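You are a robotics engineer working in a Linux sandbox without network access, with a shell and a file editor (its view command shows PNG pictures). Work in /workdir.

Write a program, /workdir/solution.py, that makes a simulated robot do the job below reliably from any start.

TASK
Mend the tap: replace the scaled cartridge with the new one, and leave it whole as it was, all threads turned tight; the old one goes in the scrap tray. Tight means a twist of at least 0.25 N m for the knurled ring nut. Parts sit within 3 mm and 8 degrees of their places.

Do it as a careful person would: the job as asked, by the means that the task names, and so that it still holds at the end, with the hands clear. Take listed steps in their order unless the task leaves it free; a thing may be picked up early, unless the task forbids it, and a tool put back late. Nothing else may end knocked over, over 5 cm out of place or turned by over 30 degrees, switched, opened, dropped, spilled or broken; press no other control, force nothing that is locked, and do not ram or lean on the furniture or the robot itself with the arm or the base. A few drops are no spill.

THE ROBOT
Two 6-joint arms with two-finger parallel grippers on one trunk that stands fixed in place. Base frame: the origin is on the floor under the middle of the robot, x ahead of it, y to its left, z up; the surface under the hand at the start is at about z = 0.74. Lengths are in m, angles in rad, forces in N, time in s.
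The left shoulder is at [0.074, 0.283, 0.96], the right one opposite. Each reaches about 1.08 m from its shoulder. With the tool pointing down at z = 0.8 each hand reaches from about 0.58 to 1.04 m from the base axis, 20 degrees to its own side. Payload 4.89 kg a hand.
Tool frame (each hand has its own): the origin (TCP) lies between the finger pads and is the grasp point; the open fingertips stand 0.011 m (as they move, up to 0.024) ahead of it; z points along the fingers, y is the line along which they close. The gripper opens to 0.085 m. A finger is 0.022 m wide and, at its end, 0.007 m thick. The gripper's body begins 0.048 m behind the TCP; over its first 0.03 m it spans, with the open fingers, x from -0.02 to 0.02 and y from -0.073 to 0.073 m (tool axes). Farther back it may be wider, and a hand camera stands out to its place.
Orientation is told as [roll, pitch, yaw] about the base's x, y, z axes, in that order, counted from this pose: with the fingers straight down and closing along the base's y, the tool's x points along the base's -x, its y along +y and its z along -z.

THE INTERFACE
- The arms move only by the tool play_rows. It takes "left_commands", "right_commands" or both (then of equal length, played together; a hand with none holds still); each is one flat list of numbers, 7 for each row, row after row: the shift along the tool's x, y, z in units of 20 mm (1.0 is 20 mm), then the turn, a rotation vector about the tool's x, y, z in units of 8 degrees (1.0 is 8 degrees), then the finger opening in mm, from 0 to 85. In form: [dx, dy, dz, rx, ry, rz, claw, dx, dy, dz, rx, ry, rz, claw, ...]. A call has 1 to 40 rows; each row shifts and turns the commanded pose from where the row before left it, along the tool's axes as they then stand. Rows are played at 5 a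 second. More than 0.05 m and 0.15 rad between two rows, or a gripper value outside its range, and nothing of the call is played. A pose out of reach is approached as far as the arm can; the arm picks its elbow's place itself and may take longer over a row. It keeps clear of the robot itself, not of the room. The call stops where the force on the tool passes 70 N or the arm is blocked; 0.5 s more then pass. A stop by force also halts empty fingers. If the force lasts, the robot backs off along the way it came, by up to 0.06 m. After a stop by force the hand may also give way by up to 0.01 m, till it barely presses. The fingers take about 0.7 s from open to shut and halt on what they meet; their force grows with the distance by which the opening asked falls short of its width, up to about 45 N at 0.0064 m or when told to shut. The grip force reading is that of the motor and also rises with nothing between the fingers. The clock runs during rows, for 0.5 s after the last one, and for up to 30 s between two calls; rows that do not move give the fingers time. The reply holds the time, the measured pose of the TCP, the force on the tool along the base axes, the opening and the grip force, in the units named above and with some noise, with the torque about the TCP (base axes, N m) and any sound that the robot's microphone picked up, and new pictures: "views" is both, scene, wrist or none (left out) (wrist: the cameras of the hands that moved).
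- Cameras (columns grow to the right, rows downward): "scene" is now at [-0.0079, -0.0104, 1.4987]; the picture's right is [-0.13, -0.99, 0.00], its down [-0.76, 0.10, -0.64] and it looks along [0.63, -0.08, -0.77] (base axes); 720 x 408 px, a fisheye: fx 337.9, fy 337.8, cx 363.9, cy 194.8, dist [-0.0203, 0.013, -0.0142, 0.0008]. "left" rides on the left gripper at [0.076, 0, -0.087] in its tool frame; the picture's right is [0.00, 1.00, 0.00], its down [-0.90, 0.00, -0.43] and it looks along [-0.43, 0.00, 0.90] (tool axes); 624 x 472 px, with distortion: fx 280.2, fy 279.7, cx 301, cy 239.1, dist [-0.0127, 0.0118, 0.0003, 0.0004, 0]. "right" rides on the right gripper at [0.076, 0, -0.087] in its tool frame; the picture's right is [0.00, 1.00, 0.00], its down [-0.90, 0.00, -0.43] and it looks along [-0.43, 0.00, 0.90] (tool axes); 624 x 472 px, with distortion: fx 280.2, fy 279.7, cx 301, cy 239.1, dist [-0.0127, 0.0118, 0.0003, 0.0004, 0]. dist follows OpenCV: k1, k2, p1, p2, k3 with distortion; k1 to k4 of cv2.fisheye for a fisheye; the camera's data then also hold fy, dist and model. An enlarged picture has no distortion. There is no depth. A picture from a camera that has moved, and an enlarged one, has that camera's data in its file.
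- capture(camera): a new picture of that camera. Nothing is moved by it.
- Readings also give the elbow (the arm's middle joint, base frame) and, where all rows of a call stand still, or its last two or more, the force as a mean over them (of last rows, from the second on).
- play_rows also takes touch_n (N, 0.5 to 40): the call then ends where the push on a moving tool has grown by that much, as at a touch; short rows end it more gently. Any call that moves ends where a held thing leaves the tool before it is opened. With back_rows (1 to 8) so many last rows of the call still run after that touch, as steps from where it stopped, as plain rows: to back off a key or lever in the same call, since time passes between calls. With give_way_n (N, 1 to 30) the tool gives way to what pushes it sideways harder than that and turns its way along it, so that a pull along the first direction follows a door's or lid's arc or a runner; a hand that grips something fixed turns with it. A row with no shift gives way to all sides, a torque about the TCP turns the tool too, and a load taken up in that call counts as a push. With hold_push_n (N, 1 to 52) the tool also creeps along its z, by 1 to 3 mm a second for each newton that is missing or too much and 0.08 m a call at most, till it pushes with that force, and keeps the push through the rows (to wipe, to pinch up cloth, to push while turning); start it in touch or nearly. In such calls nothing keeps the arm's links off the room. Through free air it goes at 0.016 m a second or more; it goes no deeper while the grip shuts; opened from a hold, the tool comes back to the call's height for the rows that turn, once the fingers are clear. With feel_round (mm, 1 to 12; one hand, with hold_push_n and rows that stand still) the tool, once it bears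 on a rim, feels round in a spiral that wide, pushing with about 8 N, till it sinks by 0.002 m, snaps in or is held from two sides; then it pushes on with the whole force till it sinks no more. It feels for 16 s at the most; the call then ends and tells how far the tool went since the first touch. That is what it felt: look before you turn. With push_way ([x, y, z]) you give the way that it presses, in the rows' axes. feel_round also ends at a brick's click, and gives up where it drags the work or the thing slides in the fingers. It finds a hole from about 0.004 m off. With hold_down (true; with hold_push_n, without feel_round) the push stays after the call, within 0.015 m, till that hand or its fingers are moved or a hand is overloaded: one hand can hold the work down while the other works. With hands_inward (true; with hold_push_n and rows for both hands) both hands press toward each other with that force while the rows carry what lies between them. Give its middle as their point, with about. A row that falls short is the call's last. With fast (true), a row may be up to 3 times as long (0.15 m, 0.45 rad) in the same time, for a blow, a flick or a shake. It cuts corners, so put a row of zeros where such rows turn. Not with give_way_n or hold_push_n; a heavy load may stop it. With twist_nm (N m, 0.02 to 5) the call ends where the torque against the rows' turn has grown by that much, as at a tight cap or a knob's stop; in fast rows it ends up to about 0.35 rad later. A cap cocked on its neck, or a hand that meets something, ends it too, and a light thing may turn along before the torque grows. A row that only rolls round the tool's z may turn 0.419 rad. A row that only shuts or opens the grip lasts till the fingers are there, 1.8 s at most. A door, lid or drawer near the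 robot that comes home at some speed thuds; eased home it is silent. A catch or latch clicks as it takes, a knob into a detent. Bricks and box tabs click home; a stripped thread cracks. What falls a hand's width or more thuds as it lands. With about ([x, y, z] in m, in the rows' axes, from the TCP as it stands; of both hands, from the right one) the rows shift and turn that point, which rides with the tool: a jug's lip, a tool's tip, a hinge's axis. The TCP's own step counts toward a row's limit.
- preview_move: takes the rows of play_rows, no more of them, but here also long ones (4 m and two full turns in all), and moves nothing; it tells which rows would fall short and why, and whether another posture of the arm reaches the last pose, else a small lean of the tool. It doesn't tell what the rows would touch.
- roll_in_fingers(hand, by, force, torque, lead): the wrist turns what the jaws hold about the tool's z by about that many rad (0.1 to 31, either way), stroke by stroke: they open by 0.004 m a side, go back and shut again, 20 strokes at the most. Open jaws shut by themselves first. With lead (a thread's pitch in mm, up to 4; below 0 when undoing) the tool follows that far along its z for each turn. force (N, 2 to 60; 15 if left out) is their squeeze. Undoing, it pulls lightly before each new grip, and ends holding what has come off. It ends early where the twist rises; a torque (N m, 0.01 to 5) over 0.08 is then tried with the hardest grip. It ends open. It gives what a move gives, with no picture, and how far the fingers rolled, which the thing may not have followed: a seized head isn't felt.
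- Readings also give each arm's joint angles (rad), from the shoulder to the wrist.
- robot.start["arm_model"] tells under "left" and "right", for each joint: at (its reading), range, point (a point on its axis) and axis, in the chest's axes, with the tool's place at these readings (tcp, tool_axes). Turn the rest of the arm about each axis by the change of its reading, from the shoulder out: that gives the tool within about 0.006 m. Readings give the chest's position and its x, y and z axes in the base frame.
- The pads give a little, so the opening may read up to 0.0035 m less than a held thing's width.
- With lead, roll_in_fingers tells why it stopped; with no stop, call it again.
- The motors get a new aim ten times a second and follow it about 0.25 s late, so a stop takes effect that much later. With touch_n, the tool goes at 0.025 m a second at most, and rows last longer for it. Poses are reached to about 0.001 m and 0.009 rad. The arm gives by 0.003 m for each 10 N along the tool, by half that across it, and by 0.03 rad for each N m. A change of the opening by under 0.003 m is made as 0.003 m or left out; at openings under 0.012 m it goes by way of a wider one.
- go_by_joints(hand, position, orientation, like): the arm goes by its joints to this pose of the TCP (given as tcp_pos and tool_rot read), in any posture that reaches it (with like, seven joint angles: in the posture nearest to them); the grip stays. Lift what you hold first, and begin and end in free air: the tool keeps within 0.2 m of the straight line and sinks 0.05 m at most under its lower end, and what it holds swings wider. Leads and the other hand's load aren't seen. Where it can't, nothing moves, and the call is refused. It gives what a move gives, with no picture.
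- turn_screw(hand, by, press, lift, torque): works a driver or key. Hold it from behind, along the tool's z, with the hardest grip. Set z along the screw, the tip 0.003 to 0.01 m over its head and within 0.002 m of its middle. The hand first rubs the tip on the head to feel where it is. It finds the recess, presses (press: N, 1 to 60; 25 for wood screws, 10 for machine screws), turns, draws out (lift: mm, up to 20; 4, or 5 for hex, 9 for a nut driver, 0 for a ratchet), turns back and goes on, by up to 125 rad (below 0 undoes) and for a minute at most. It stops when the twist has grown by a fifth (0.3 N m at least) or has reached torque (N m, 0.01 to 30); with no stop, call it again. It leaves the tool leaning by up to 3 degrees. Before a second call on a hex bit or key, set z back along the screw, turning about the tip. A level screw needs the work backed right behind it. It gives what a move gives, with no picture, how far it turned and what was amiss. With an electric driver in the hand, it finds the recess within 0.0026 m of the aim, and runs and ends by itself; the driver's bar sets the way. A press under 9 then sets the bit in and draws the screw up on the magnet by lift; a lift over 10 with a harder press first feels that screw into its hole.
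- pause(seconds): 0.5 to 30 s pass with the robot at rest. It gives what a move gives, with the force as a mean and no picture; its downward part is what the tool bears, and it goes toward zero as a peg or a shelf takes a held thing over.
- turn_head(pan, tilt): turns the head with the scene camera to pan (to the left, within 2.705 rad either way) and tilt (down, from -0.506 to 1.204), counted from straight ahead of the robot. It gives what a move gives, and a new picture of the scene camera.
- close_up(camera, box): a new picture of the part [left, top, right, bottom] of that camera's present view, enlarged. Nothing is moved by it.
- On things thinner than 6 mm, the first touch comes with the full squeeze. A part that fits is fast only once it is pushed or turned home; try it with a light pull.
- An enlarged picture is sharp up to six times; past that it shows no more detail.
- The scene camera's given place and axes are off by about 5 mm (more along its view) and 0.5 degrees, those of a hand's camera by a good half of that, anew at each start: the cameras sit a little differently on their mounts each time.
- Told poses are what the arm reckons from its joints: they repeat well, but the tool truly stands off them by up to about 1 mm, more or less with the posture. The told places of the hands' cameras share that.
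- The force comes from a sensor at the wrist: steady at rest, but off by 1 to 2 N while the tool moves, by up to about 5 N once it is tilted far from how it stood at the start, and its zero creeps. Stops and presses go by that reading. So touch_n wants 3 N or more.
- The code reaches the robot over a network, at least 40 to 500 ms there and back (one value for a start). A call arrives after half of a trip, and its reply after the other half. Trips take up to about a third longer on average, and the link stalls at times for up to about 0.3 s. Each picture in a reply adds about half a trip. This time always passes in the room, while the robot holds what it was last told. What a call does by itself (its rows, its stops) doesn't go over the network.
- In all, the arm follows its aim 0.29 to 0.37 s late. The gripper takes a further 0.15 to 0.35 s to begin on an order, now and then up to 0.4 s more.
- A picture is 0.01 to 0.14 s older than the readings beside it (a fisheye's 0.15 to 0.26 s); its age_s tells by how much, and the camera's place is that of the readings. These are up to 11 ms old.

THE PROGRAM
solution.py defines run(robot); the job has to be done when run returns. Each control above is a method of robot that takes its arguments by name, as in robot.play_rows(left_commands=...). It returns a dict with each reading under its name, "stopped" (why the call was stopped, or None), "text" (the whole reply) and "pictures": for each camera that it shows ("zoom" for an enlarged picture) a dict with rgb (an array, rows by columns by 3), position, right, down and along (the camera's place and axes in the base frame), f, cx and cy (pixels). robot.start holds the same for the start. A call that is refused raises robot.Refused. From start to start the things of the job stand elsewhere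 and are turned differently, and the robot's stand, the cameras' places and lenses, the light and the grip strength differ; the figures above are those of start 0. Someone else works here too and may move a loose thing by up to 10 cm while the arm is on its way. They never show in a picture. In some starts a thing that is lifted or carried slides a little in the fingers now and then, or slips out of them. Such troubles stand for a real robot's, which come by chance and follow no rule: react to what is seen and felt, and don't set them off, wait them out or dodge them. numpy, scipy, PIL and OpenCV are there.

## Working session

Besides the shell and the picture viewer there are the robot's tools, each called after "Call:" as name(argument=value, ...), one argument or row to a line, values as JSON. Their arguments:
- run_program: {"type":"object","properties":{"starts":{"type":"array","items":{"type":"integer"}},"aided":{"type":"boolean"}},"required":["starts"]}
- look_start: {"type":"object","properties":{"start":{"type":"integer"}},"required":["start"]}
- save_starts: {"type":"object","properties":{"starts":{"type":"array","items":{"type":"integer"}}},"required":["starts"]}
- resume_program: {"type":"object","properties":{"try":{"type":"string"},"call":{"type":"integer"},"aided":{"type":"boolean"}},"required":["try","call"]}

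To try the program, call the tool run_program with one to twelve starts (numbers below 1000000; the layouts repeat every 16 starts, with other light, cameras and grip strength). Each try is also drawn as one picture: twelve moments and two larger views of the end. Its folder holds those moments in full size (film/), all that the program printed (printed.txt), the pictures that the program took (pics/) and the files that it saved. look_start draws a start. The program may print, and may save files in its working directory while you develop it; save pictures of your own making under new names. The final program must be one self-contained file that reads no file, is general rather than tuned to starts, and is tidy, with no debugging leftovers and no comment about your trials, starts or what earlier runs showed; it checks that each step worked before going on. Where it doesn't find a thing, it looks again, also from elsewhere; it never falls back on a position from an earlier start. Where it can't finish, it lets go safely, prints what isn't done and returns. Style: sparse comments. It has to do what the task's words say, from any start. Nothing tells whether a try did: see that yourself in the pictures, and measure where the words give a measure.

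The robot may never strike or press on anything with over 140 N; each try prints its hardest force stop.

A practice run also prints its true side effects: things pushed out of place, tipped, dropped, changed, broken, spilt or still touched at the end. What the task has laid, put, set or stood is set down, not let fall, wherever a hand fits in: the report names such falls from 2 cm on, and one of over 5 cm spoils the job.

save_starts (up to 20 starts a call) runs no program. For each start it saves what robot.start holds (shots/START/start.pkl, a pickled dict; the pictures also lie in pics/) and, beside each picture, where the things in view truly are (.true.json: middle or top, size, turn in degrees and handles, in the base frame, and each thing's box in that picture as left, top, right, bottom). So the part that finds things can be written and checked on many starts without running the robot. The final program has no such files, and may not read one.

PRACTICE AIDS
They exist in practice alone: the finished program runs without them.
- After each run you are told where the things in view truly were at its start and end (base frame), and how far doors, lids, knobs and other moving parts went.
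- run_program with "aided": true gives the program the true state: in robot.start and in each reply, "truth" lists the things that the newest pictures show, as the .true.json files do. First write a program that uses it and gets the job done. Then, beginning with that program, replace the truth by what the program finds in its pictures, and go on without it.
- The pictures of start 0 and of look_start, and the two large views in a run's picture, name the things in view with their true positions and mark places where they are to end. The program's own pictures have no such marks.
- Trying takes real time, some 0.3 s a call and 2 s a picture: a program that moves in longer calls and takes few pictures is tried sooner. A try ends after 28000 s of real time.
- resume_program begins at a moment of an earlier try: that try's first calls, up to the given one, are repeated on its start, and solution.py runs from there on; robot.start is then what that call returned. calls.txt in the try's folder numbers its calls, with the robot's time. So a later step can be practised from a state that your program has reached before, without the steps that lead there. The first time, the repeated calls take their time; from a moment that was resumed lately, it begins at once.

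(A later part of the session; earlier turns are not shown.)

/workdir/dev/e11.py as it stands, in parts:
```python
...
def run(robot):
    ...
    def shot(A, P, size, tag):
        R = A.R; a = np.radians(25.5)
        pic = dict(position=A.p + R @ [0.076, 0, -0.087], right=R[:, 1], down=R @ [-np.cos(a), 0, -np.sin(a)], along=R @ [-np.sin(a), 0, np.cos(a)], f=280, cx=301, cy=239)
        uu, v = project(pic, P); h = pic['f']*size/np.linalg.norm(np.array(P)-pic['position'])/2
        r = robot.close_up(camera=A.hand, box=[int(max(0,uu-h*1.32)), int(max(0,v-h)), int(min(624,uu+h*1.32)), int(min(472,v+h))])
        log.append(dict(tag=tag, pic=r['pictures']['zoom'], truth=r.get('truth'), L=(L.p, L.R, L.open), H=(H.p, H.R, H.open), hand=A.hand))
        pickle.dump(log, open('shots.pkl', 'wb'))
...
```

View /workdir/tmp/m.png

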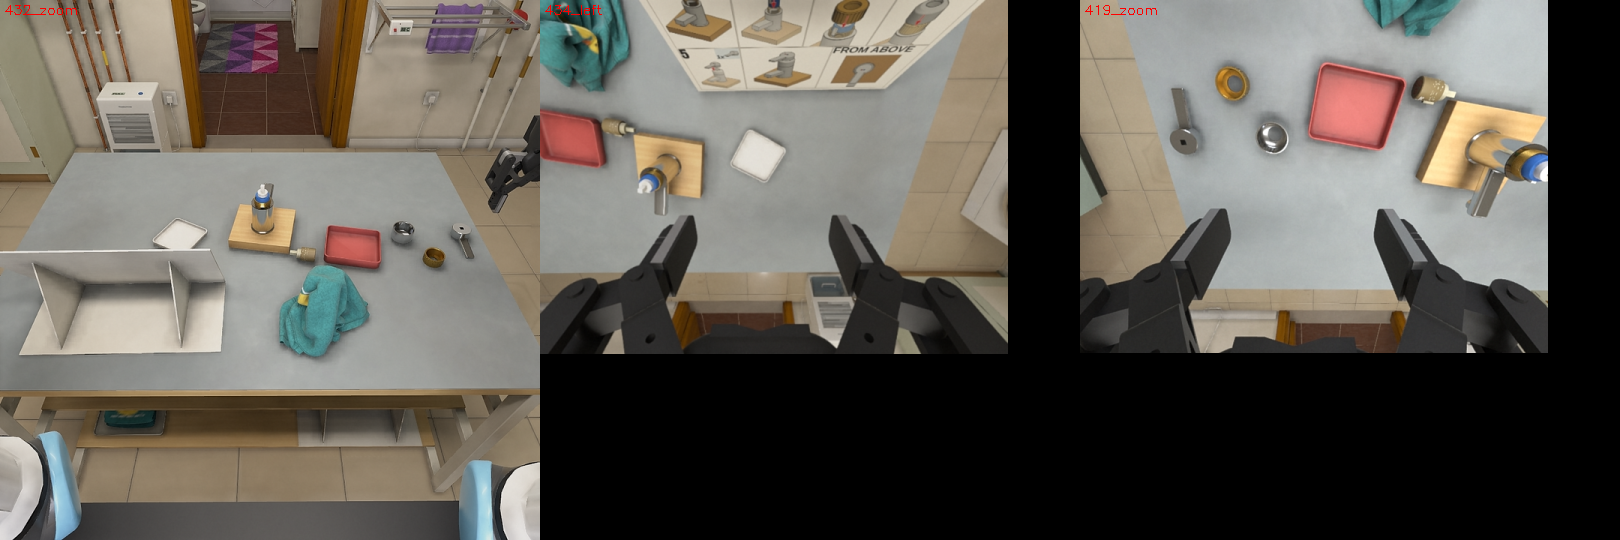

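View /workdir/tmp/m2.png

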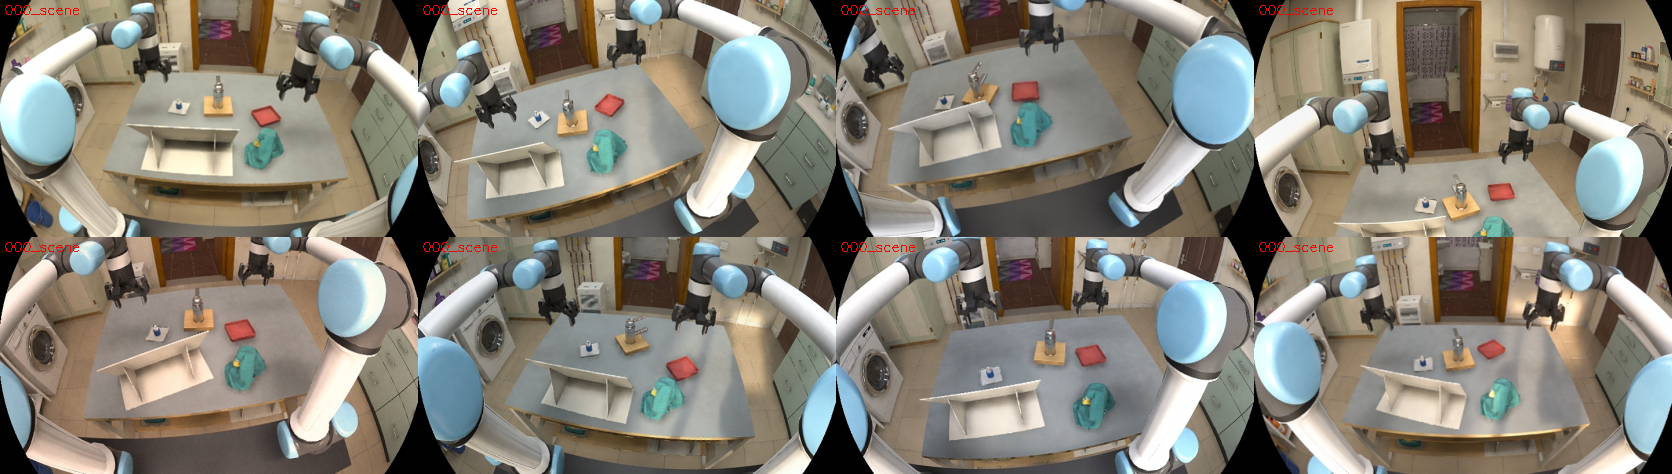

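```bash
cd /workdir && cat > dev/v0.py <<'E'
import cv2
import numpy as np
from scipy.spatial import cKDTree
from scipy.spatial.transform import Rotation

MM = 0.001
DEG = np.pi / 180
UP = np.array([0.0, 0.0, 1.0])
norm = np.linalg.norm


def turn(x=0.0, y=0.0, z=0.0):
    return Rotation.from_rotvec([x, y, z]).as_matrix()


class Pose:
    def __init__(self, p=(0, 0, 0), R=np.eye(3)):
        self.p, self.R = np.array(p, float), R

    def __mul__(self, other):
        return Pose(self(other.p), self.R @ other.R)

    def __call__(self, points):
        return np.asarray(points) @ self.R.T + self.p

    def __add__(self, shift):
        return Pose(self.p + shift, self.R)

    @property
    def inv(self):
        return Pose(-self.p @ self.R, self.R.T)

    @property
    def yaw(self):
        return np.arctan2(-self.R[0, 1], self.R[1, 1])

    @property
    def tilt(self):
        return np.arccos(np.clip(self.R[2, 2], -1, 1))


class Shape:
    """A solid of tubes and boxes, given in mm, and the edges by which it shows in a picture."""

    def __init__(self, tubes=(), boxes=(), rims=(), walls=(), lines=(), step=2.0):
        self.tubes = np.reshape(tubes, (-1, 4)) * MM
        self.boxes = [(Pose(np.multiply(b[0], MM), turn(y=-b[2] * DEG)), np.multiply(b[1], MM / 2)) for b in boxes]
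        self.walls, self.step = walls, step
        edges = [np.zeros((0, 6))]
        for r, z, *middle in rims:
            a = np.linspace(0, 2 * np.pi, max(16, int(2 * np.pi * r / step)), endpoint=False)
            x, y = middle or (0, 0)
            edges.append(np.c_[x + r * np.cos(a), y + r * np.sin(a), z + 0 * a, -np.sin(a), np.cos(a), 0 * a])
        for corners in lines:
            edges += [self.line(a, b) for a, b in zip(corners, corners[1:])]
        self.edges = np.vstack(edges)

    def line(self, a, b):
        a, way = np.array(a, float), np.subtract(b, a)
        n = max(2, int(norm(way) / self.step))
        return np.c_[a + np.outer((np.arange(n) + 0.5) / n, way), np.tile(way / norm(way), (n, 1))]

    def distance(self, P):
        gaps = [np.stack([np.maximum((r0 or -1) - norm(P[..., :2], axis=-1), norm(P[..., :2], axis=-1) - r1),
                          np.maximum(z0 - P[..., 2], P[..., 2] - z1)], -1) for r0, r1, z0, z1 in self.tubes]
        gaps += [abs(pose.inv(P)) - half for pose, half in self.boxes]
        return np.min([norm(np.maximum(g, 0), axis=-1) + np.minimum(g.max(-1), 0) for g in gaps], 0)

    def hides(self, P, eye):
        rays = (eye - P) / norm(eye - P, axis=1)[:, None]
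        reach = np.arange(1, 30) ** 1.3 * self.step * MM / 2
        return self.distance(P[:, None] + reach[:, None] * rays[:, None]).min(1) < -0.2 * self.step * MM

    def outline(self, pose, eye):
        eye = pose.inv(eye)
        edges = [self.edges]
        for r, z0, z1 in self.walls:
            if norm(eye[:2]) > 1.3 * r * MM:
                for side in (-1, 1):
                    a = np.arctan2(eye[1], eye[0]) + side * np.arccos(r * MM / norm(eye[:2]))
                    edges.append(self.line((r * np.cos(a), r * np.sin(a), z0), (r * np.cos(a), r * np.sin(a), z1)))
        edges = np.vstack(edges)
        edges = edges[~self.hides(edges[:, :3] * MM, eye)]
        return pose(edges[:, :3] * MM), edges[:, 3:] @ pose.R.T


class View:
    """An undistorted picture, its camera and its edges."""

    def __init__(self, picture, correction=Pose()):
        self.rgb = np.ascontiguousarray(picture['rgb'])
        self.f, self.middle = picture['f'], np.array([picture['cx'], picture['cy']])
        axes = Rotation.from_matrix(np.c_[picture['right'], picture['down'], picture['along']]).as_matrix()
        self.camera = Pose(picture['position'], axes) * correction
        self.size = np.array(self.rgb.shape[1::-1])
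        smooth = cv2.GaussianBlur(np.sqrt(self.rgb.astype(np.float32) + 10) * 24, (0, 0), 1.0)
        gx, gy = (cv2.Sobel(smooth, -1, *d, scale=1 / 8) for d in ((1, 0), (0, 1)))
        a, b = (gx * gx - gy * gy).mean(2), (2 * gx * gy).mean(2)
        slope, angle = np.hypot(a, b) ** 0.5, np.arctan2(b, a) / 2
        grain = max(0.35, np.percentile(slope, 30))
        dx, dy = ((100 * slope * g(angle)).astype(np.int16) for g in (np.cos, np.sin))
        v, u = np.nonzero(cv2.Canny(dx, dy, 250 * grain, 450 * grain, L2gradient=True))
        self.angle = angle[v, u]
        normal = np.c_[np.cos(self.angle), np.sin(self.angle)]
        before, here, after = (map_coordinates(slope, (np.c_[u, v] + k * normal).T[::-1], order=1) for k in (-1, 0, 1))
        peak = np.clip((after - before) / (2 * np.maximum(2 * here - before - after, 1e-3)), -1, 1)
        self.edges = np.c_[u, v] + peak[:, None] * normal
        self.strength = here / (here + 2.5)
        self.tree = cKDTree(self.key(self.edges, self.angle))
        self.maps = {}

    @staticmethod
    def key(uv, angle):
        return np.c_[uv, 2.5 * np.cos(2 * angle), 2.5 * np.sin(2 * angle)]

    def project(self, P):
        Q = self.camera.inv(P)
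        return self.middle + self.f * Q[..., :2] / np.maximum(Q[..., 2:], 1e-3)

    def rays(self, uv):
        return np.concatenate([(uv - self.middle) / self.f, np.ones_like(uv[..., :1])], -1) @ self.camera.R.T

    def on_level(self, uv, z):
        rays = self.rays(np.asarray(uv, float))
        return self.camera.p + rays * (z - self.camera.p[2]) / rays[..., 2:]

    def shows(self, P, margin=2):
        uv = self.project(P)
        return ((uv > margin) & (uv < self.size - 1 - margin)).all(-1)

    def normals(self, P, T):
        along = self.project(P + T * MM) - self.project(P)
        return np.arctan2(along[:, 0], -along[:, 1])

    def match(self, P, T, slack):
        """For each model point: the way across its edge, the miss along that way, and the quality of the match."""
        uv, angle = self.project(P), self.normals(P, T)
        pixel = self.camera.inv(P)[:, 2] / self.f
        d, i = self.tree.query(self.key(uv, angle), k=4)
        quality = self.strength[i] * np.exp(-0.5 * d ** 2 / ((slack / pixel) ** 2 + 0.7)[:, None])
        quality *= np.cos(self.angle[i] - angle[:, None]) ** 16
        found = self.edges[i[np.arange(len(P)), quality.argmax(1)]]
        across = np.cross(P - self.camera.p, T)
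        across /= norm(across, axis=1)[:, None] + 1e-12
        miss = (self.rays(found) * across).sum(1) * pixel * self.f
        return across, miss, quality.max(1)

    def nearness(self, blur):
        if blur not in self.maps:
            self.maps[blur] = maps = np.zeros((12, *self.rgb.shape[:2]), np.float32)
            u, v = np.clip(np.rint(self.edges), 0, self.size - 1).astype(int).T
            for k in range(12):
                for least in (0.3, 0.65):
                    keep = (np.cos(2 * self.angle - k * np.pi / 6) > np.cos(30 * DEG)) & (self.strength > least)
                    empty = np.ones(maps.shape[1:], np.uint8)
                    empty[v[keep], u[keep]] = 0
                    maps[k] += 0.5 / (1 + np.minimum(cv2.distanceTransform(empty, cv2.DIST_L2, 3) / blur, 9) ** 3)
        return self.maps[blur]

    def sweep(self, shape, pose, shifts, step):
        P, T = shape.outline(pose, self.camera.p)
        P, T = P[::len(P) // 120 + 1], T[::len(P) // 120 + 1]
        bins = np.rint(self.normals(P, T) * 12 / np.pi).astype(int) % 12
        u, v = np.moveaxis(np.clip(np.rint(self.project(P + shifts[:, None])), 0, self.size - 1).astype(int), -1, 0)
        blur = 1.5 ** round(np.log(max(1.3, 0.8 * step * self.f / norm(pose.p - self.camera.p))) / np.log(1.5))
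        return self.nearness(blur)[bins, v, u].mean(1)


def settle(views, shape, pose, spread, slack=1.5 * MM, axes=np.eye(3)):
    """Draws a pose onto the edges. spread: how far it may shift and turn along the given axes."""
    spread, moved = np.array(spread, float), np.zeros(6)
    for k, width in enumerate(np.geomspace(slack, 0.2 * MM, 9)):
        if k % 4 == 0:
            outlines = [shape.outline(pose, view.camera.p) for view in views]
            outlines = [(pose.inv(P)[v.shows(P)], (T @ pose.R)[v.shows(P)]) for v, (P, T) in zip(views, outlines)]
        P = np.vstack([pose(P) for P, _ in outlines])
        if len(P) < 20:
            return 0.0, pose
        across, miss, quality = map(np.concatenate, zip(*[v.match(pose(Q), T @ pose.R.T, width) for v, (Q, T) in zip(views, outlines)]))
        J = np.c_[across @ axes, np.cross(P - pose.p, across) @ axes] * spread
        weighted = J.T * quality / (0.6 * MM) ** 2
        change = np.linalg.solve(weighted @ J + np.eye(6), weighted @ miss - moved)
        moved += change
        change *= spread
        pose = Pose(pose.p + axes @ change[:3], turn(*axes @ change[3:]) @ pose.R)
    return quality.mean(), pose


def search(views, shape, guesses, extent, step, spread, axes=np.eye(3), keep=4):
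    """The best fit near any of the guessed poses; extent: how far to look along each axis."""
    grid = np.meshgrid(*[np.arange(-round(e / step), round(e / step) + 1) * step for e in extent])
    shifts = np.reshape(grid, (3, -1)).T @ axes.T
    tries = []
    for guess in guesses:
        scores = sum(view.sweep(shape, guess, shifts, step) for view in views)
        for _ in range(3):
            best = shifts[scores.argmax()]
            tries.append((scores.max(), guess + best))
            scores[norm(shifts - best, axis=1) < 1.5 * step] = 0
    tries.sort(key=lambda t: -t[0])
    return max((settle(views, shape, pose, spread, step, axes) for _, pose in tries[:keep]), key=lambda t: t[0])
E
sed -i 's/^from scipy.spatial import cKDTree/from scipy.ndimage import map_coordinates\nfrom scipy.spatial import cKDTree/' dev/v0.py
cat > dev/tools.py <<'E'
import json, pickle, glob, cv2, numpy as np
np.set_printoptions(precision=2, suppress=True, linewidth=200)
def load(f):
    f = f.replace('.png', '')
    j = json.load(open(f + '.json')); j = {k: np.array(v) if isinstance(v, list) else v for k, v in j.items()}
    j['rgb'] = cv2.imread(f + '.png')[..., ::-1]
    return undist(j)
def undist(j):
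    if 'dist' not in j: return j
    j = dict(j); K = np.array([[j['f'], 0, j['cx']], [0, j['fy'], j['cy']], [0, 0, 1.]]); N = K.copy(); N[1, 1] = j['f']
    size = j['rgb'].shape[1::-1]
    m = (cv2.fisheye if j['model'] == 'fisheye' else cv2).initUndistortRectifyMap(K, np.array(j.pop('dist'), float), np.eye(3), N, size, cv2.CV_32FC1)
    j['rgb'] = cv2.remap(np.ascontiguousarray(j['rgb']), *m, cv2.INTER_CUBIC, borderMode=cv2.BORDER_REPLICATE)
    return j
def draw(view, items, k=1, edges=False, crop=None, text=''):
    im = cv2.resize(view.rgb[..., ::-1], None, fx=k, fy=k, interpolation=cv2.INTER_CUBIC)
    if edges:
        for (u, v), s in zip(view.edges, view.strength):
            im[min(int((v+.5)*k), im.shape[0]-1), min(int((u+.5)*k), im.shape[1]-1)] = (255, int(255*(1-s)), 0)
    allp = []
    for shape, pose in items:
        P, T = shape.outline(pose, view.camera.p)
        if not len(P): continue
        q = view.match(P, T, 0.0002)[2]
        for (u, v), s in zip(view.project(P), q):
            if abs(u) < 5e3 and abs(v) < 5e3: cv2.circle(im, (int(((u+.5)*k-.5)*16), int(((v+.5)*k-.5)*16)), 20, (0, 255, 0) if s > .25 else (0, 0, 255), -1, cv2.LINE_AA, 4); allp.append((u*k, v*k))
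    if crop:
        a = np.array(allp); c = (a.min(0)+a.max(0))/2; s = crop/(1.15*(a.max(0)-a.min(0)).max())
        im = cv2.warpAffine(im, np.array([[s, 0, crop/2-s*c[0]], [0, s, crop/2-s*c[1]]]), (crop, crop), flags=cv2.INTER_LINEAR)
    im = np.ascontiguousarray(im); cv2.putText(im, text, (3, 13), 0, .45, (255, 0, 255), 1)
    return im
def sheet(ims, cols, out='/workdir/tmp/m.png'):
    H = max(i.shape[0] for i in ims); W = max(i.shape[1] for i in ims)
    M = np.zeros((-(-len(ims)//cols)*H, cols*W, 3), np.uint8)
    for k, i in enumerate(ims): M[k//cols*H:k//cols*H+i.shape[0], k%cols*W:k%cols*W+i.shape[1]] = i
    cv2.imwrite(out, M)
E
cat runs/016_start7/pics/432_zoom.json; echo
cat > dev/g1.py <<'E'
import sys; sys.path.insert(0,'/workdir/dev')
from v0 import *; from tools import *
import time
A=pickle.load(open('runs/015_start7/shots.pkl','rb'))
DOME=Shape(tubes=[(25.5,27.5,0,29),(22,25,29,32),(13.5,22,34,36)],rims=[(27.5,0),(25.5,0),(27.3,29),(13.5,37)],walls=[(27.5,0,29)])
NUT=Shape(tubes=[(21,24,0,24),(13,23,22,25)],rims=[(24,0.5),(21,0),(24,24),(13,25)],walls=[(24.2,1,24)])
d=np.array([1,1,0])/2**.5
Rs=turn(z=45*DEG)@turn(y=90*DEG); Ru=turn(x=np.pi); I=np.eye(3)
ims=[];maps=[]
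for S,h,items in ((DOME,.0185,[(0,I),(1,I),(2,I),(3,I),(5,I),(6,Rs),(7,Rs),(8,Ru),(9,Ru)]),(NUT,.0127,[(10,I),(11,I),(12,I),(13,I),(15,I),(16,Rs),(17,Rs),(18,Ru),(19,Ru)])):
    E=[]
    for i,R in items:
        t0=time.time()
        s=A[i]; v=View(s['pic']); n=s['tag'].split()[0]
        c=[t['centre'] for t in s['truth'] if n in t['name']] or [[.715,-.421,.752]]
        g=Pose(np.array(c[0])-h*R[:,2],R)
        sc,p=search([v],S,[g],[.006,.006,.004],.001,[.005]*3+[.05]*3,axes=v.camera.R,keep=3)
        print(i,s['tag'],round(sc,2),(p.p-g.p)@v.camera.R*1000,Rotation.from_matrix(p.R@R.T).as_rotvec()/DEG,round(time.time()-t0,2))
        ims.append(draw(v,[(S,p)],1.5,True,330,s['tag']))
        rs=np.arange(10,30,.1); zs=np.arange(-3,41,.2); a=np.linspace(0,2*np.pi,40,endpoint=False)
        r,z,a=[x.ravel() for x in np.meshgrid(rs,zs,a)]
        q=v.match(p(np.c_[r*np.cos(a),r*np.sin(a),z]*MM),np.c_[-np.sin(a),np.cos(a),0*a]@p.R.T,.0001)[2]
        E.append(q.reshape(len(zs),len(rs),-1).mean(2))
    E=np.mean(E,0)
    from scipy.ndimage import maximum_filter
    for iz,ir in zip(*np.nonzero((E==maximum_filter(E,7))&(E>.17))): print('  peak',round(rs[ir],1),round(zs[iz],1),round(E[iz,ir],2))
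    maps.append(cv2.resize(cv2.applyColorMap(np.uint8(np.clip(E[::-1]/E.max()*255,0,255)),cv2.COLORMAP_INFERNO),(330,330)))
sheet(ims+maps,5)
E
python dev/g1.py
```

```text
{"position": [-0.003, -0.0002, 1.5053], "right": [-0.0024, -1.0, 0.0], "down": [-0.717, 0.0018, -0.697], "along": [0.697, -0.0017, -0.717], "f": 547.4, "cx": 357.2, "cy": 337.8, "age_s": 0.234}
0 dome table 0.42 [-2.15  2.61  1.61] [0.1  0.26 0.  ] 0.14
1 dome gripped 0.45 [-1.79  2.56  2.22] [ 0.21 -0.35  0.  ] 0.12
2 dome in hand 0.47 [-2.44  3.2   2.46] [ 0.38 -0.17  0.  ] 0.12
3 dome side 0.41 [-4.71 -2.44 -5.38] [ 0.25 -0.34 -0.  ] 0.12
5 dome side2 0.48 [-5.46 -4.43 -1.83] [ 0.81  0.02 -0.  ] 0.12
6 dome bottom straight 0.4 [-5.08 -1.82 -3.99] [-0.75  0.75  0.03] 0.12
7 dome bottom 0.34 [-4.96 -0.92 -4.67] [ 0.53 -0.53  0.34] 0.12
8 dome upside down 0.37 [-2.88 -1.97 -5.13] [-1.77  0.59 -0.01] 0.12
9 dome upside down 2 0.32 [-3.37 -3.14 -6.66] [ 0.24 -1.77 -0.  ] 0.12
  peak 25.5 0.0 0.28
  peak 27.5 0.0 0.29
  peak 27.3 29.0 0.21
  peak 26.7 30.2 0.23
  peak 27.9 30.2 0.18
  peak 13.5 33.2 0.19
  peak 13.3 37.0 0.31
  peak 14.0 38.6 0.2
10 nut table 0.49 [-2.13  3.4   0.8 ] [ 0.13 -0.26  0.  ] 0.1
11 nut gripped 0.51 [-2.74  2.93  2.43] [-0.41 -0.52  0.  ] 0.1
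12 nut in hand 0.51 [-1.21  3.29  0.96] [-0.94 -0.3  -0.  ] 0.11
13 nut side 0.45 [-4.39 -2.   -5.68] [-0.21 -0.88 -0.  ] 0.11
15 nut side2 0.49 [-3.25 -2.52 -5.37] [ 0.09 -0.19 -0.  ] 0.11
16 nut bottom straight 0.33 [-5.14 -2.05 -5.61] [-0.74  0.74  0.54] 0.11
17 nut bottom 0.31 [-4.69 -4.17 -4.39] [-0.39  0.39  0.26] 0.11
18 nut upside down 0.49 [-2.82  1.73 -9.02] [-0.16 -0.33  0.  ] 0.1
19 nut upside down 2 0.31 [-7.21 -3.75 -2.9 ] [ 0.01 -0.29 -0.  ] 0.1
  peak 21.5 -1.6 0.2
  peak 23.9 -1.0 0.27
  peak 21.1 0.0 0.25
  peak 21.8 0.0 0.3
  peak 24.0 0.4 0.28
  peak 24.0 24.0 0.27
  peak 12.7 25.4 0.29
  peak 22.6 25.4 0.24
```

View /workdir/tmp/m.png

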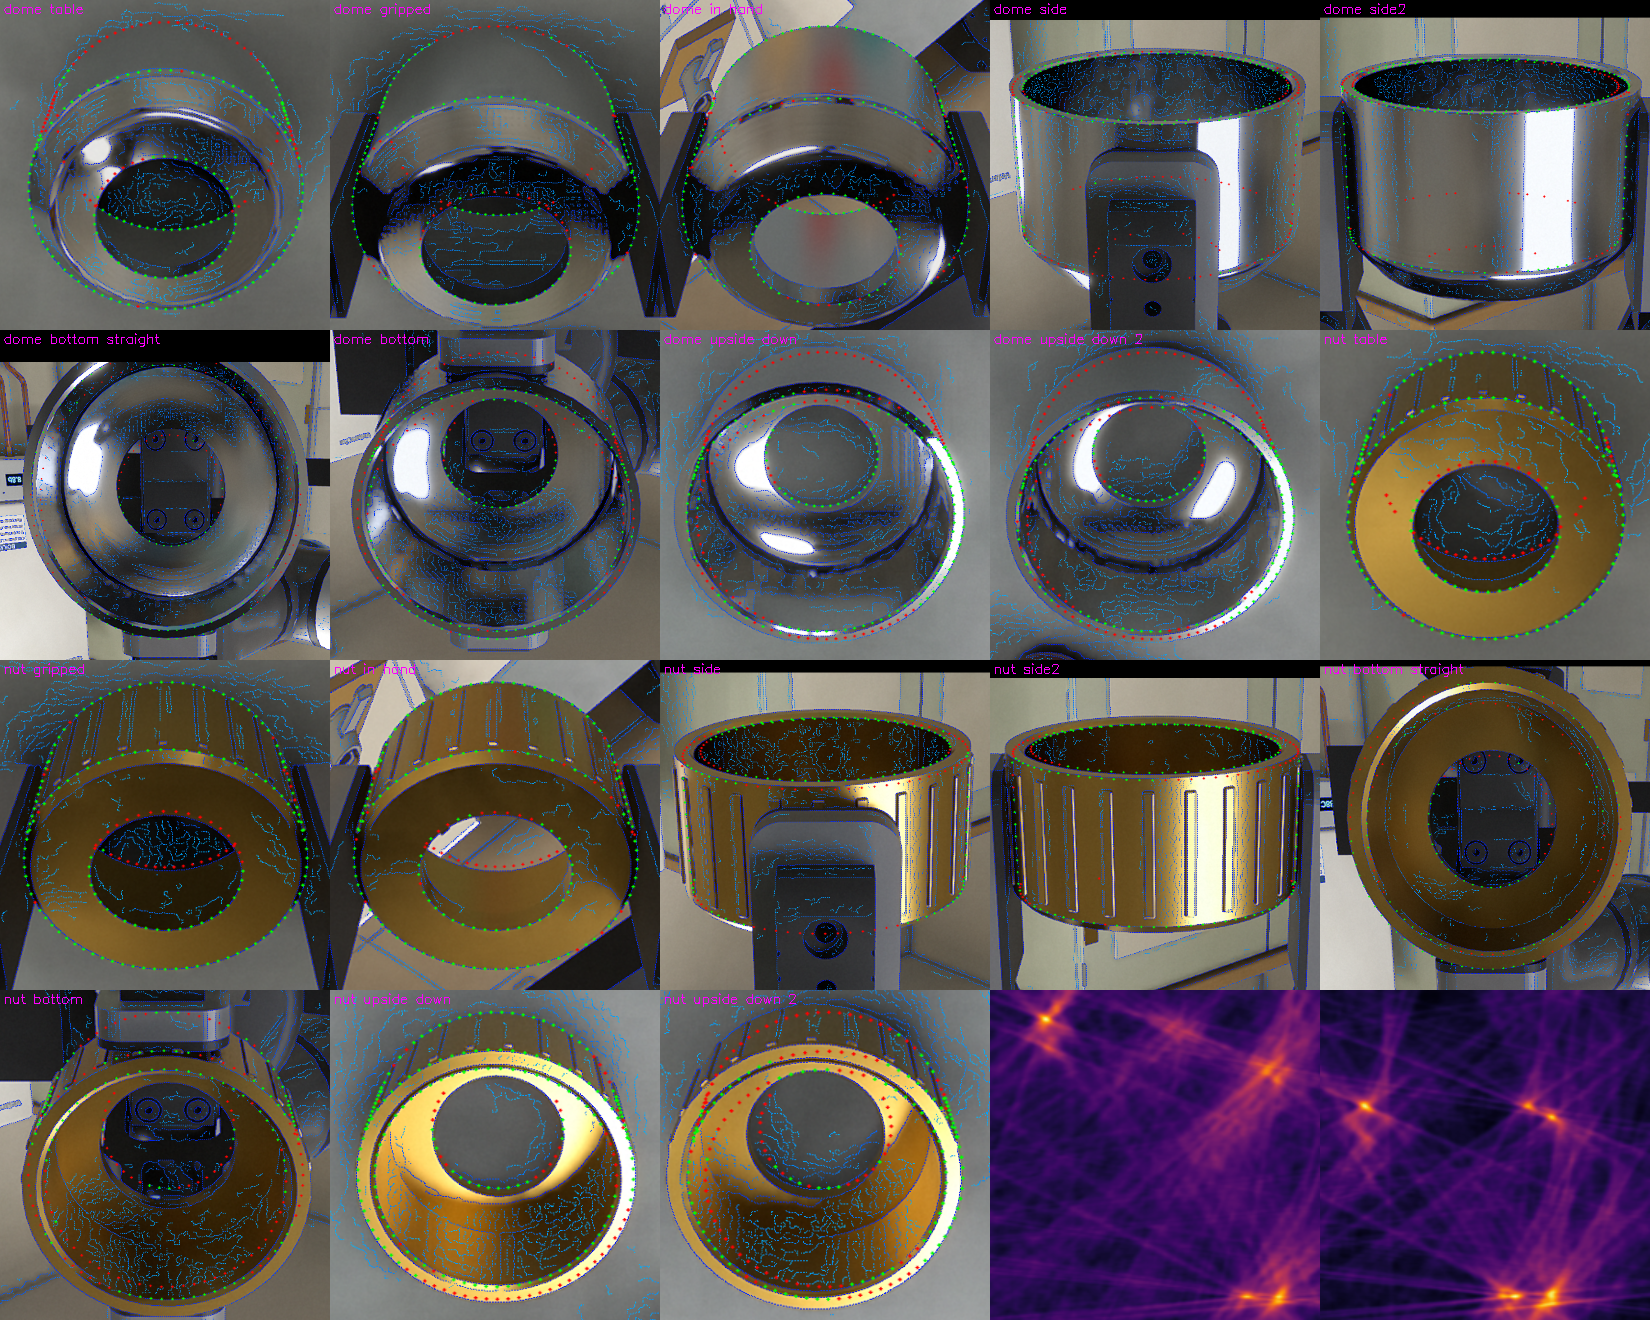

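```bash
cd /workdir && cat > dev/g2.py <<'E'
import sys; sys.path.insert(0,'/workdir/dev')
from v0 import *; from tools import *
R0=np.diag([-1.,1,-1])
def tool(s,h): return Pose(s[h+'_tcp_pos'],Rotation.from_euler('xyz',s[h+'_tool_rot']).as_matrix()@R0)
def fingers(w=42.65,tip=11):
    L=[]
    for s in(-1,1):
        L+=[[(-11,s*w,tip-3),(-11,s*w,tip-35)],[(-8,s*w,tip),(8,s*w,tip)],[(11,s*(w+1.2),tip-3),(11,s*(w+1.2),tip-36)],[(11,s*(w+7),tip-3),(11,s*(w+7),tip-15)],[(9.5,s*(w+1),tip-.8),(9.5,s*(w+6),tip-.8)]]
    return Shape(boxes=[((0,0,-100),(1,1,1),0)],lines=L,step=1)
if __name__=='__main__':
    ims=[]
    for n,h in((7,'left'),(7,'right'),(1,'left'),(13,'left')):
        s=pickle.load(open(f'shots/{n}/start.pkl','rb')); v=View(undist(s['pictures'][h])); T=tool(s,h)
        c=T.inv*v.camera; print(c.p*1000,Rotation.from_matrix(c.R).as_euler('zyx',degrees=True),v.f,v.middle,s[h+'_opening'])
        S=fingers()
        sc,p=search([v],S,[T],[.008,.008,.008],.001,[.005]*3+[.005]*3,axes=v.camera.R,keep=3)
        print(sc,(p.p-T.p)@v.camera.R*1000)
        ims.append(draw(v,[(S,p)],4,False)[4*255:4*400,4*140:4*340])
    sheet(ims,2)
E
python dev/g2.py
```

```text
[ 75.3  -0.4 -87.6] [ 90.07 -25.46  -0.04] 280.2 [301.  239.1] 0.0851
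0.7396560290128505 [-2.23  3.7   2.81]
[ 77.   -0.8 -86.2] [ 90.04 -25.5   -0.08] 280.2 [301.  239.1] 0.0851
0.7462059344272874 [-4.09 -3.44 -9.28]
[ 75.63  -0.3  -87.55] [ 89.87 -25.47  -0.04] 280.2 [301.  239.1] 0.0851
0.7370293334804627 [-1.02  0.62 -5.66]
[ 75.3  -0.4 -87.3] [ 90.05 -25.51   0.13] 280.2 [301.  239.1] 0.0851
0.7033839906747615 [-0.88  3.35  0.27]
```

View /workdir/tmp/m.png

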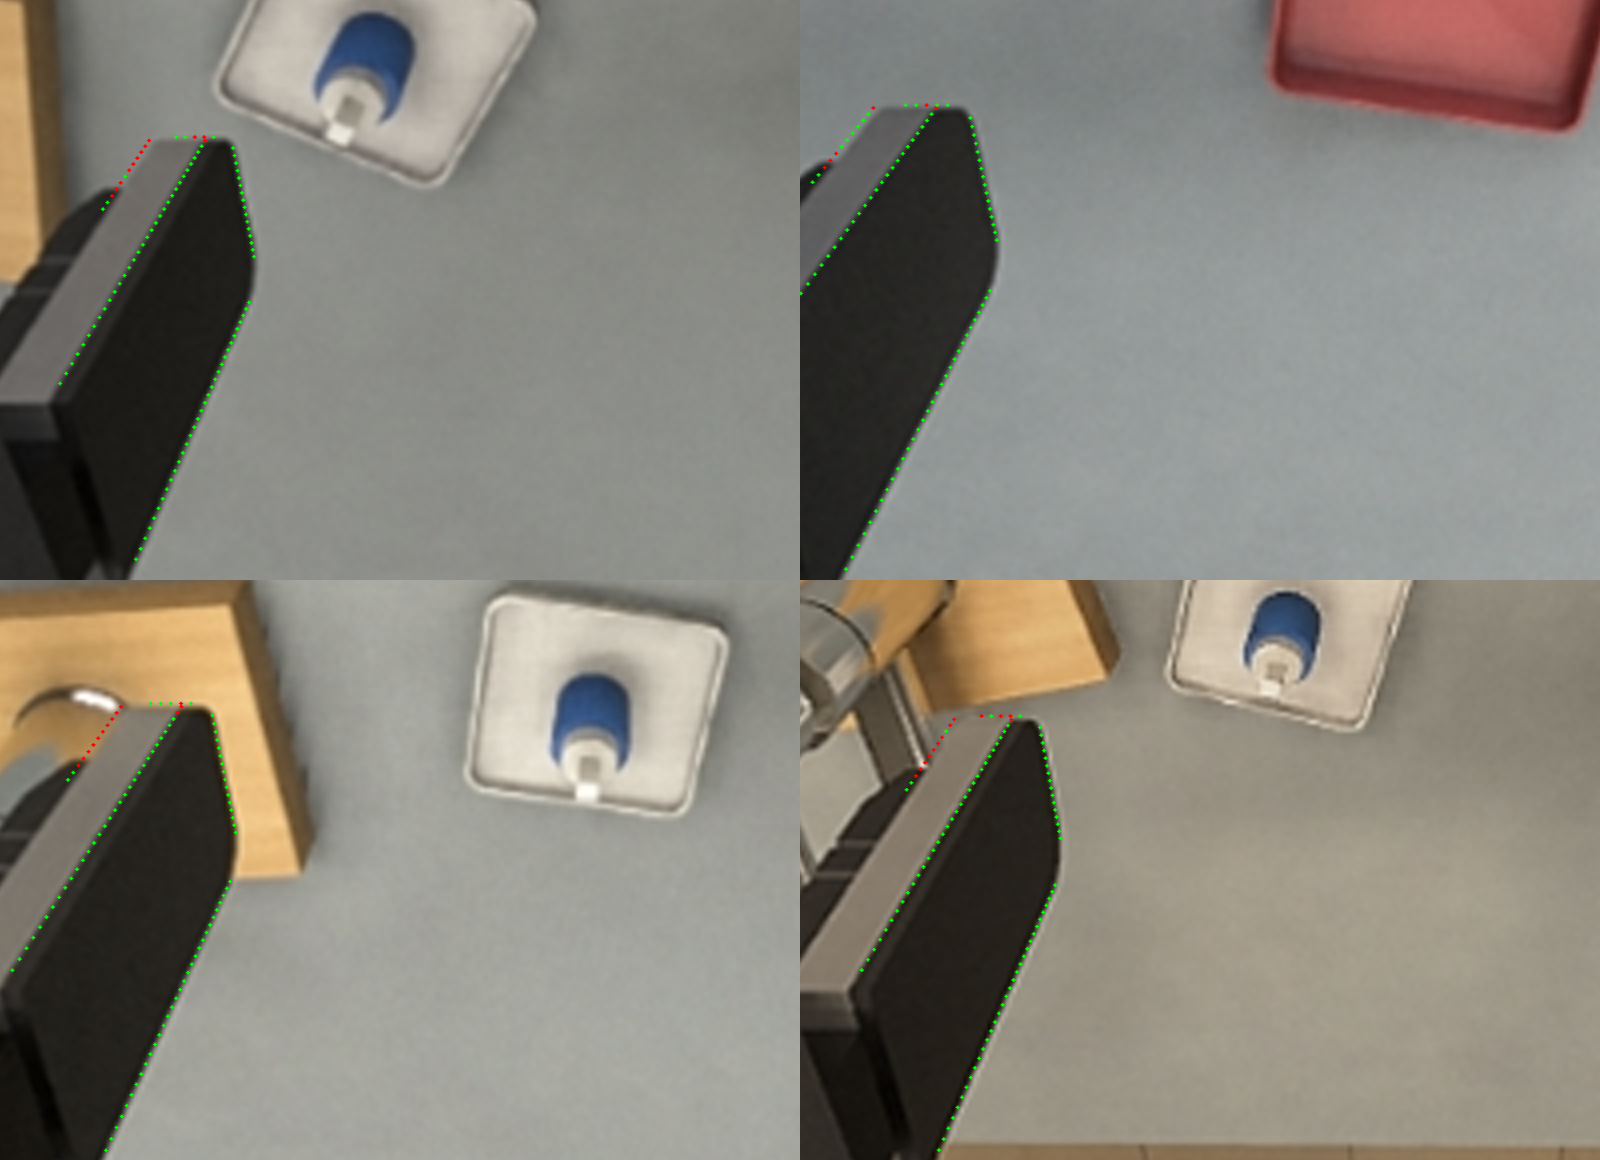

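```bash
cd /workdir && cat > dev/g3.py <<'E'
from g2 import *
MOUNT=Pose([.076,0,-.087],turn(y=-25.5*DEG)@turn(z=90*DEG))
def tips(w): return 0.011 + np.sqrt(0.0575**2 - (0.037 - (0.085 - w)/2)**2) - 0.044
def cal(pic,w,rot=.005):
    v=View(pic); T=v.camera*MOUNT.inv; S=fingers(w*500,tips(w)*1000)
    sc,p=search([v],S,[T],[.008,.008,.012],.001,[.005]*3+[rot]*3,axes=v.camera.R,keep=3)
    return np.r_[sc,(p.p-T.p)@v.camera.R*1000,Rotation.from_matrix(p.R@T.R.T).as_rotvec()@v.camera.R/DEG]
if __name__=='__main__':
    A=pickle.load(open('runs/015_start7/shots.pkl','rb'))
    for s in A[:9:2]+A[3:4]:
        t=s['L' if s['hand']=='left' else 'H']; c=Pose(*t[:2]).inv*View(s['pic']).camera; print(s['hand'],c.p*1000,Rotation.from_matrix(c.R).as_euler('zyx',degrees=True))
    for f in('412_right','418_right','419_zoom','434_left','442_left'): print(f,cal(load('runs/016_start7/pics/'+f),.0803))
    for f in('000_left','000_right','007_left'): print(f,cal(load('runs/014_start7/pics/'+f),.0852))
    R=[]
    for n in sorted(int(x.split('/')[1]) for x in glob.glob('shots/*')):
        s=pickle.load(open(f'shots/{n}/start.pkl','rb'))
        for h in('left','right'): R.append(cal(undist(s['pictures'][h]),.0852))
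        if n<12: print(n,R[-2],R[-1],s['left_opening'],s['pictures']['left']['f'],s['pictures']['right']['f'])
    print(np.mean(R,0),np.std(R,0),np.min(R,0),np.max(R,0))
E
python dev/g3.py
```

```text
left [ 75.81  -0.26 -87.2 ] [ 90.02 -25.52  -0.04]
left [ 75.12  -0.27 -87.33] [ 90.15 -25.53   0.08]
right [ 77.12  -0.68 -86.25] [ 90.06 -25.63   0.12]
right [ 76.62  -0.81 -85.97] [ 90.06 -25.66   0.12]
right [ 76.57  -0.8  -86.65] [ 90.01 -25.47  -0.05]
right [ 76.78  -0.94 -86.15] [ 90.11 -25.63   0.03]
412_right [ 0.75 -3.4  -2.2  -8.85 -0.11  0.05  0.12]
418_right [ 0.75 -3.41 -2.2  -8.84 -0.12  0.05  0.11]
419_zoom [ 0.76 -3.4  -2.25 -8.84 -0.12  0.06  0.1 ]
434_left [ 0.72 -1.84  2.81  2.26 -0.06 -0.08 -0.06]
442_left [ 0.7  -1.82  2.84  2.21 -0.09 -0.05 -0.08]
000_left [ 0.74 -1.85  2.83  2.94 -0.05 -0.09 -0.07]
000_right [ 0.75 -3.38 -2.25 -9.65 -0.1   0.06  0.12]
007_left [ 0.75 -1.86  2.82  3.02 -0.06 -0.09 -0.07]
0 [ 0.74  3.44 -1.08 -2.42 -0.12  0.06 -0.04] [ 0.74 -3.19 -1.03 -2.99 -0.06 -0.01 -0.07] 0.0853 280.2 280.2
1 [ 0.74 -0.87  0.03 -5.4  -0.11 -0.1  -0.1 ] [ 0.7  -0.03  0.89  1.84 -0.04  0.02  0.04] 0.0851 280.2 280.2
3 [ 0.73  0.81  0.91 -5.21 -0.12  0.07  0.25] [ 0.73  2.57  1.07 -0.86 -0.11  0.02  0.04] 0.0853 280.2 280.2
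4 [ 0.74 -1.12 -4.02 -3.3  -0.02 -0.11 -0.05] [ 0.74 -0.76 -0.12  2.15 -0.07 -0.07 -0.05] 0.0853 280.2 280.2
5 [ 0.75  1.49  1.34  0.11 -0.1   0.08  0.06] [ 0.73  2.45 -2.27 -4.62 -0.12  0.05  0.  ] 0.0851 280.2 280.2
6 [ 0.73  0.85  3.73  3.23 -0.07 -0.03  0.03] [ 0.74  0.91  0.35  4.5  -0.11  0.03 -0.03] 0.0853 280.2 280.2
7 [ 0.74 -1.85  2.83  2.94 -0.05 -0.09 -0.07] [ 0.75 -3.38 -2.25 -9.65 -0.1   0.06  0.12] 0.0851 280.2 280.2
8 [ 0.72 -2.74 -0.96 -2.12 -0.1  -0.1  -0.09] [ 0.72  0.54  1.18 -2.44 -0.08  0.05  0.16] 0.0853 280.2 280.2
9 [ 0.7   1.45 -3.48 -1.81 -0.01 -0.08 -0.05] [ 0.74 -1.66  1.2  -2.47 -0.1  -0.05 -0.06] 0.0851 280.2 280.2
10 [ 0.71 -2.54  1.7  -2.54 -0.12 -0.05  0.07] [ 0.76  1.28 -1.12 -6.78 -0.07 -0.06 -0.2 ] 0.0853 280.2 280.2
11 [ 0.72 -1.54 -0.2  -3.81 -0.06  0.05  0.15] [ 0.7  -1.28 -0.18 -0.41 -0.12 -0.21 -0.37] 0.0853 280.2 280.2
[ 0.73 -0.25  0.19 -1.09 -0.09 -0.04 -0.01] [0.02 1.77 1.72 2.85 0.03 0.08 0.12] [ 0.69 -3.5  -4.02 -9.65 -0.14 -0.21 -0.37] [ 0.76  3.97  3.73  5.88 -0.01  0.23  0.31]
```

```bash
cd /workdir && cat > dev/g4.py <<'E'
from g3 import *
def corr(n,h,gap=42.3):
    s=pickle.load(open(f'shots/{n}/start.pkl','rb')); v=View(undist(s['pictures'][h])); T=Pose(s[h+'_tcp_pos'],(v.camera*MOUNT.inv).R)
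    sc,p=search([v],fingers(gap),[T],[.008,.008,.012],.001,[.005]*3+[.001,.001,.005],axes=v.camera.R,keep=3)
    return v.camera.inv*T*p.inv*v.camera
def rect(x,y,z,x0=0): return [(x0+x,y,z),(x0+x,-y,z),(x0-x,-y,z),(x0-x,y,z),(x0+x,y,z)]
if __name__=='__main__':
  ims=[]
  for n,ax,yaw in((7,(.8162,.013),-10),(1,(.835,.0105),4),(3,(.679,.133),-21),(5,(.863,.129),-57)):
    C=corr(n,'left')
    for f in sorted(glob.glob(f'runs/014_start{n}/pics/*left.png'))[1:6]+(['runs/016_start7/pics/434_left.png','runs/016_start7/pics/442_left.png'] if n==7 else []):
        v=View(load(f),C); g=Pose([*ax,.74],turn(z=yaw*DEG))
        S=Shape(tubes=[(0,27.5,25,150)],boxes=[((0,0,12.5),(130,160,25),0)],lines=[rect(65,80,25),rect(65,80,0)],step=3)
        sc,p=search([v],S,[g],[.004,.004,.008],.001,[.005]*3+[1e-4,1e-4,.05])
        if sc>.3: print(n,f[-12:],round(sc,2),(p.p-g.p)@g.R*1000,round(p.yaw/DEG-yaw,2),round(norm(v.camera.p-g.p),2))
        if '016' in f or '007' in f: ims.append(draw(v,[(S,p)],3,False,500,f[-12:]))
  sheet(ims,3)
E
python dev/g4.py
```

```text
7 007_left.png 0.59 [-0.71 -0.61  0.47] -0.25 0.3
7 018_left.png 0.48 [-0.91 -0.75  0.23] -0.26 0.3
7 033_left.png 0.51 [-1.03 -0.58  0.48] -0.27 0.3
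7 043_left.png 0.51 [-0.65 -0.63  0.44] -0.29 0.3
7 434_left.png 0.58 [-3.03 -1.15  0.64] 0.81 0.6
7 442_left.png 0.51 [-0.56 -0.36  0.9 ] 0.82 0.3
1 004_left.png 0.61 [ 1.84 -0.47  0.91] 0.24 0.3
1 015_left.png 0.53 [ 1.88 -0.53  0.75] 0.12 0.29
1 033_left.png 0.52 [ 1.65 -0.49  0.84] 0.19 0.29
1 045_left.png 0.51 [ 1.55 -0.51  0.63] 0.16 0.29
3 004_left.png 0.61 [0.9  0.28 0.88] -0.6 0.3
3 019_left.png 0.54 [0.68 0.3  0.88] -0.57 0.29
3 037_left.png 0.54 [0.84 0.35 0.77] -0.63 0.29
3 041_left.png 0.56 [0.88 0.19 1.09] -0.64 0.29
5 006_left.png 0.59 [1.64 0.22 1.45] 0.08 0.3
5 017_left.png 0.54 [1.95 0.54 1.26] 0.24 0.3
5 031_left.png 0.54 [2.19 0.47 1.54] 0.02 0.3
5 037_left.png 0.49 [0.93 0.45 2.77] 0.14 0.31
5 045_left.png 0.54 [1.95 0.7  1.43] 0.19 0.3
```

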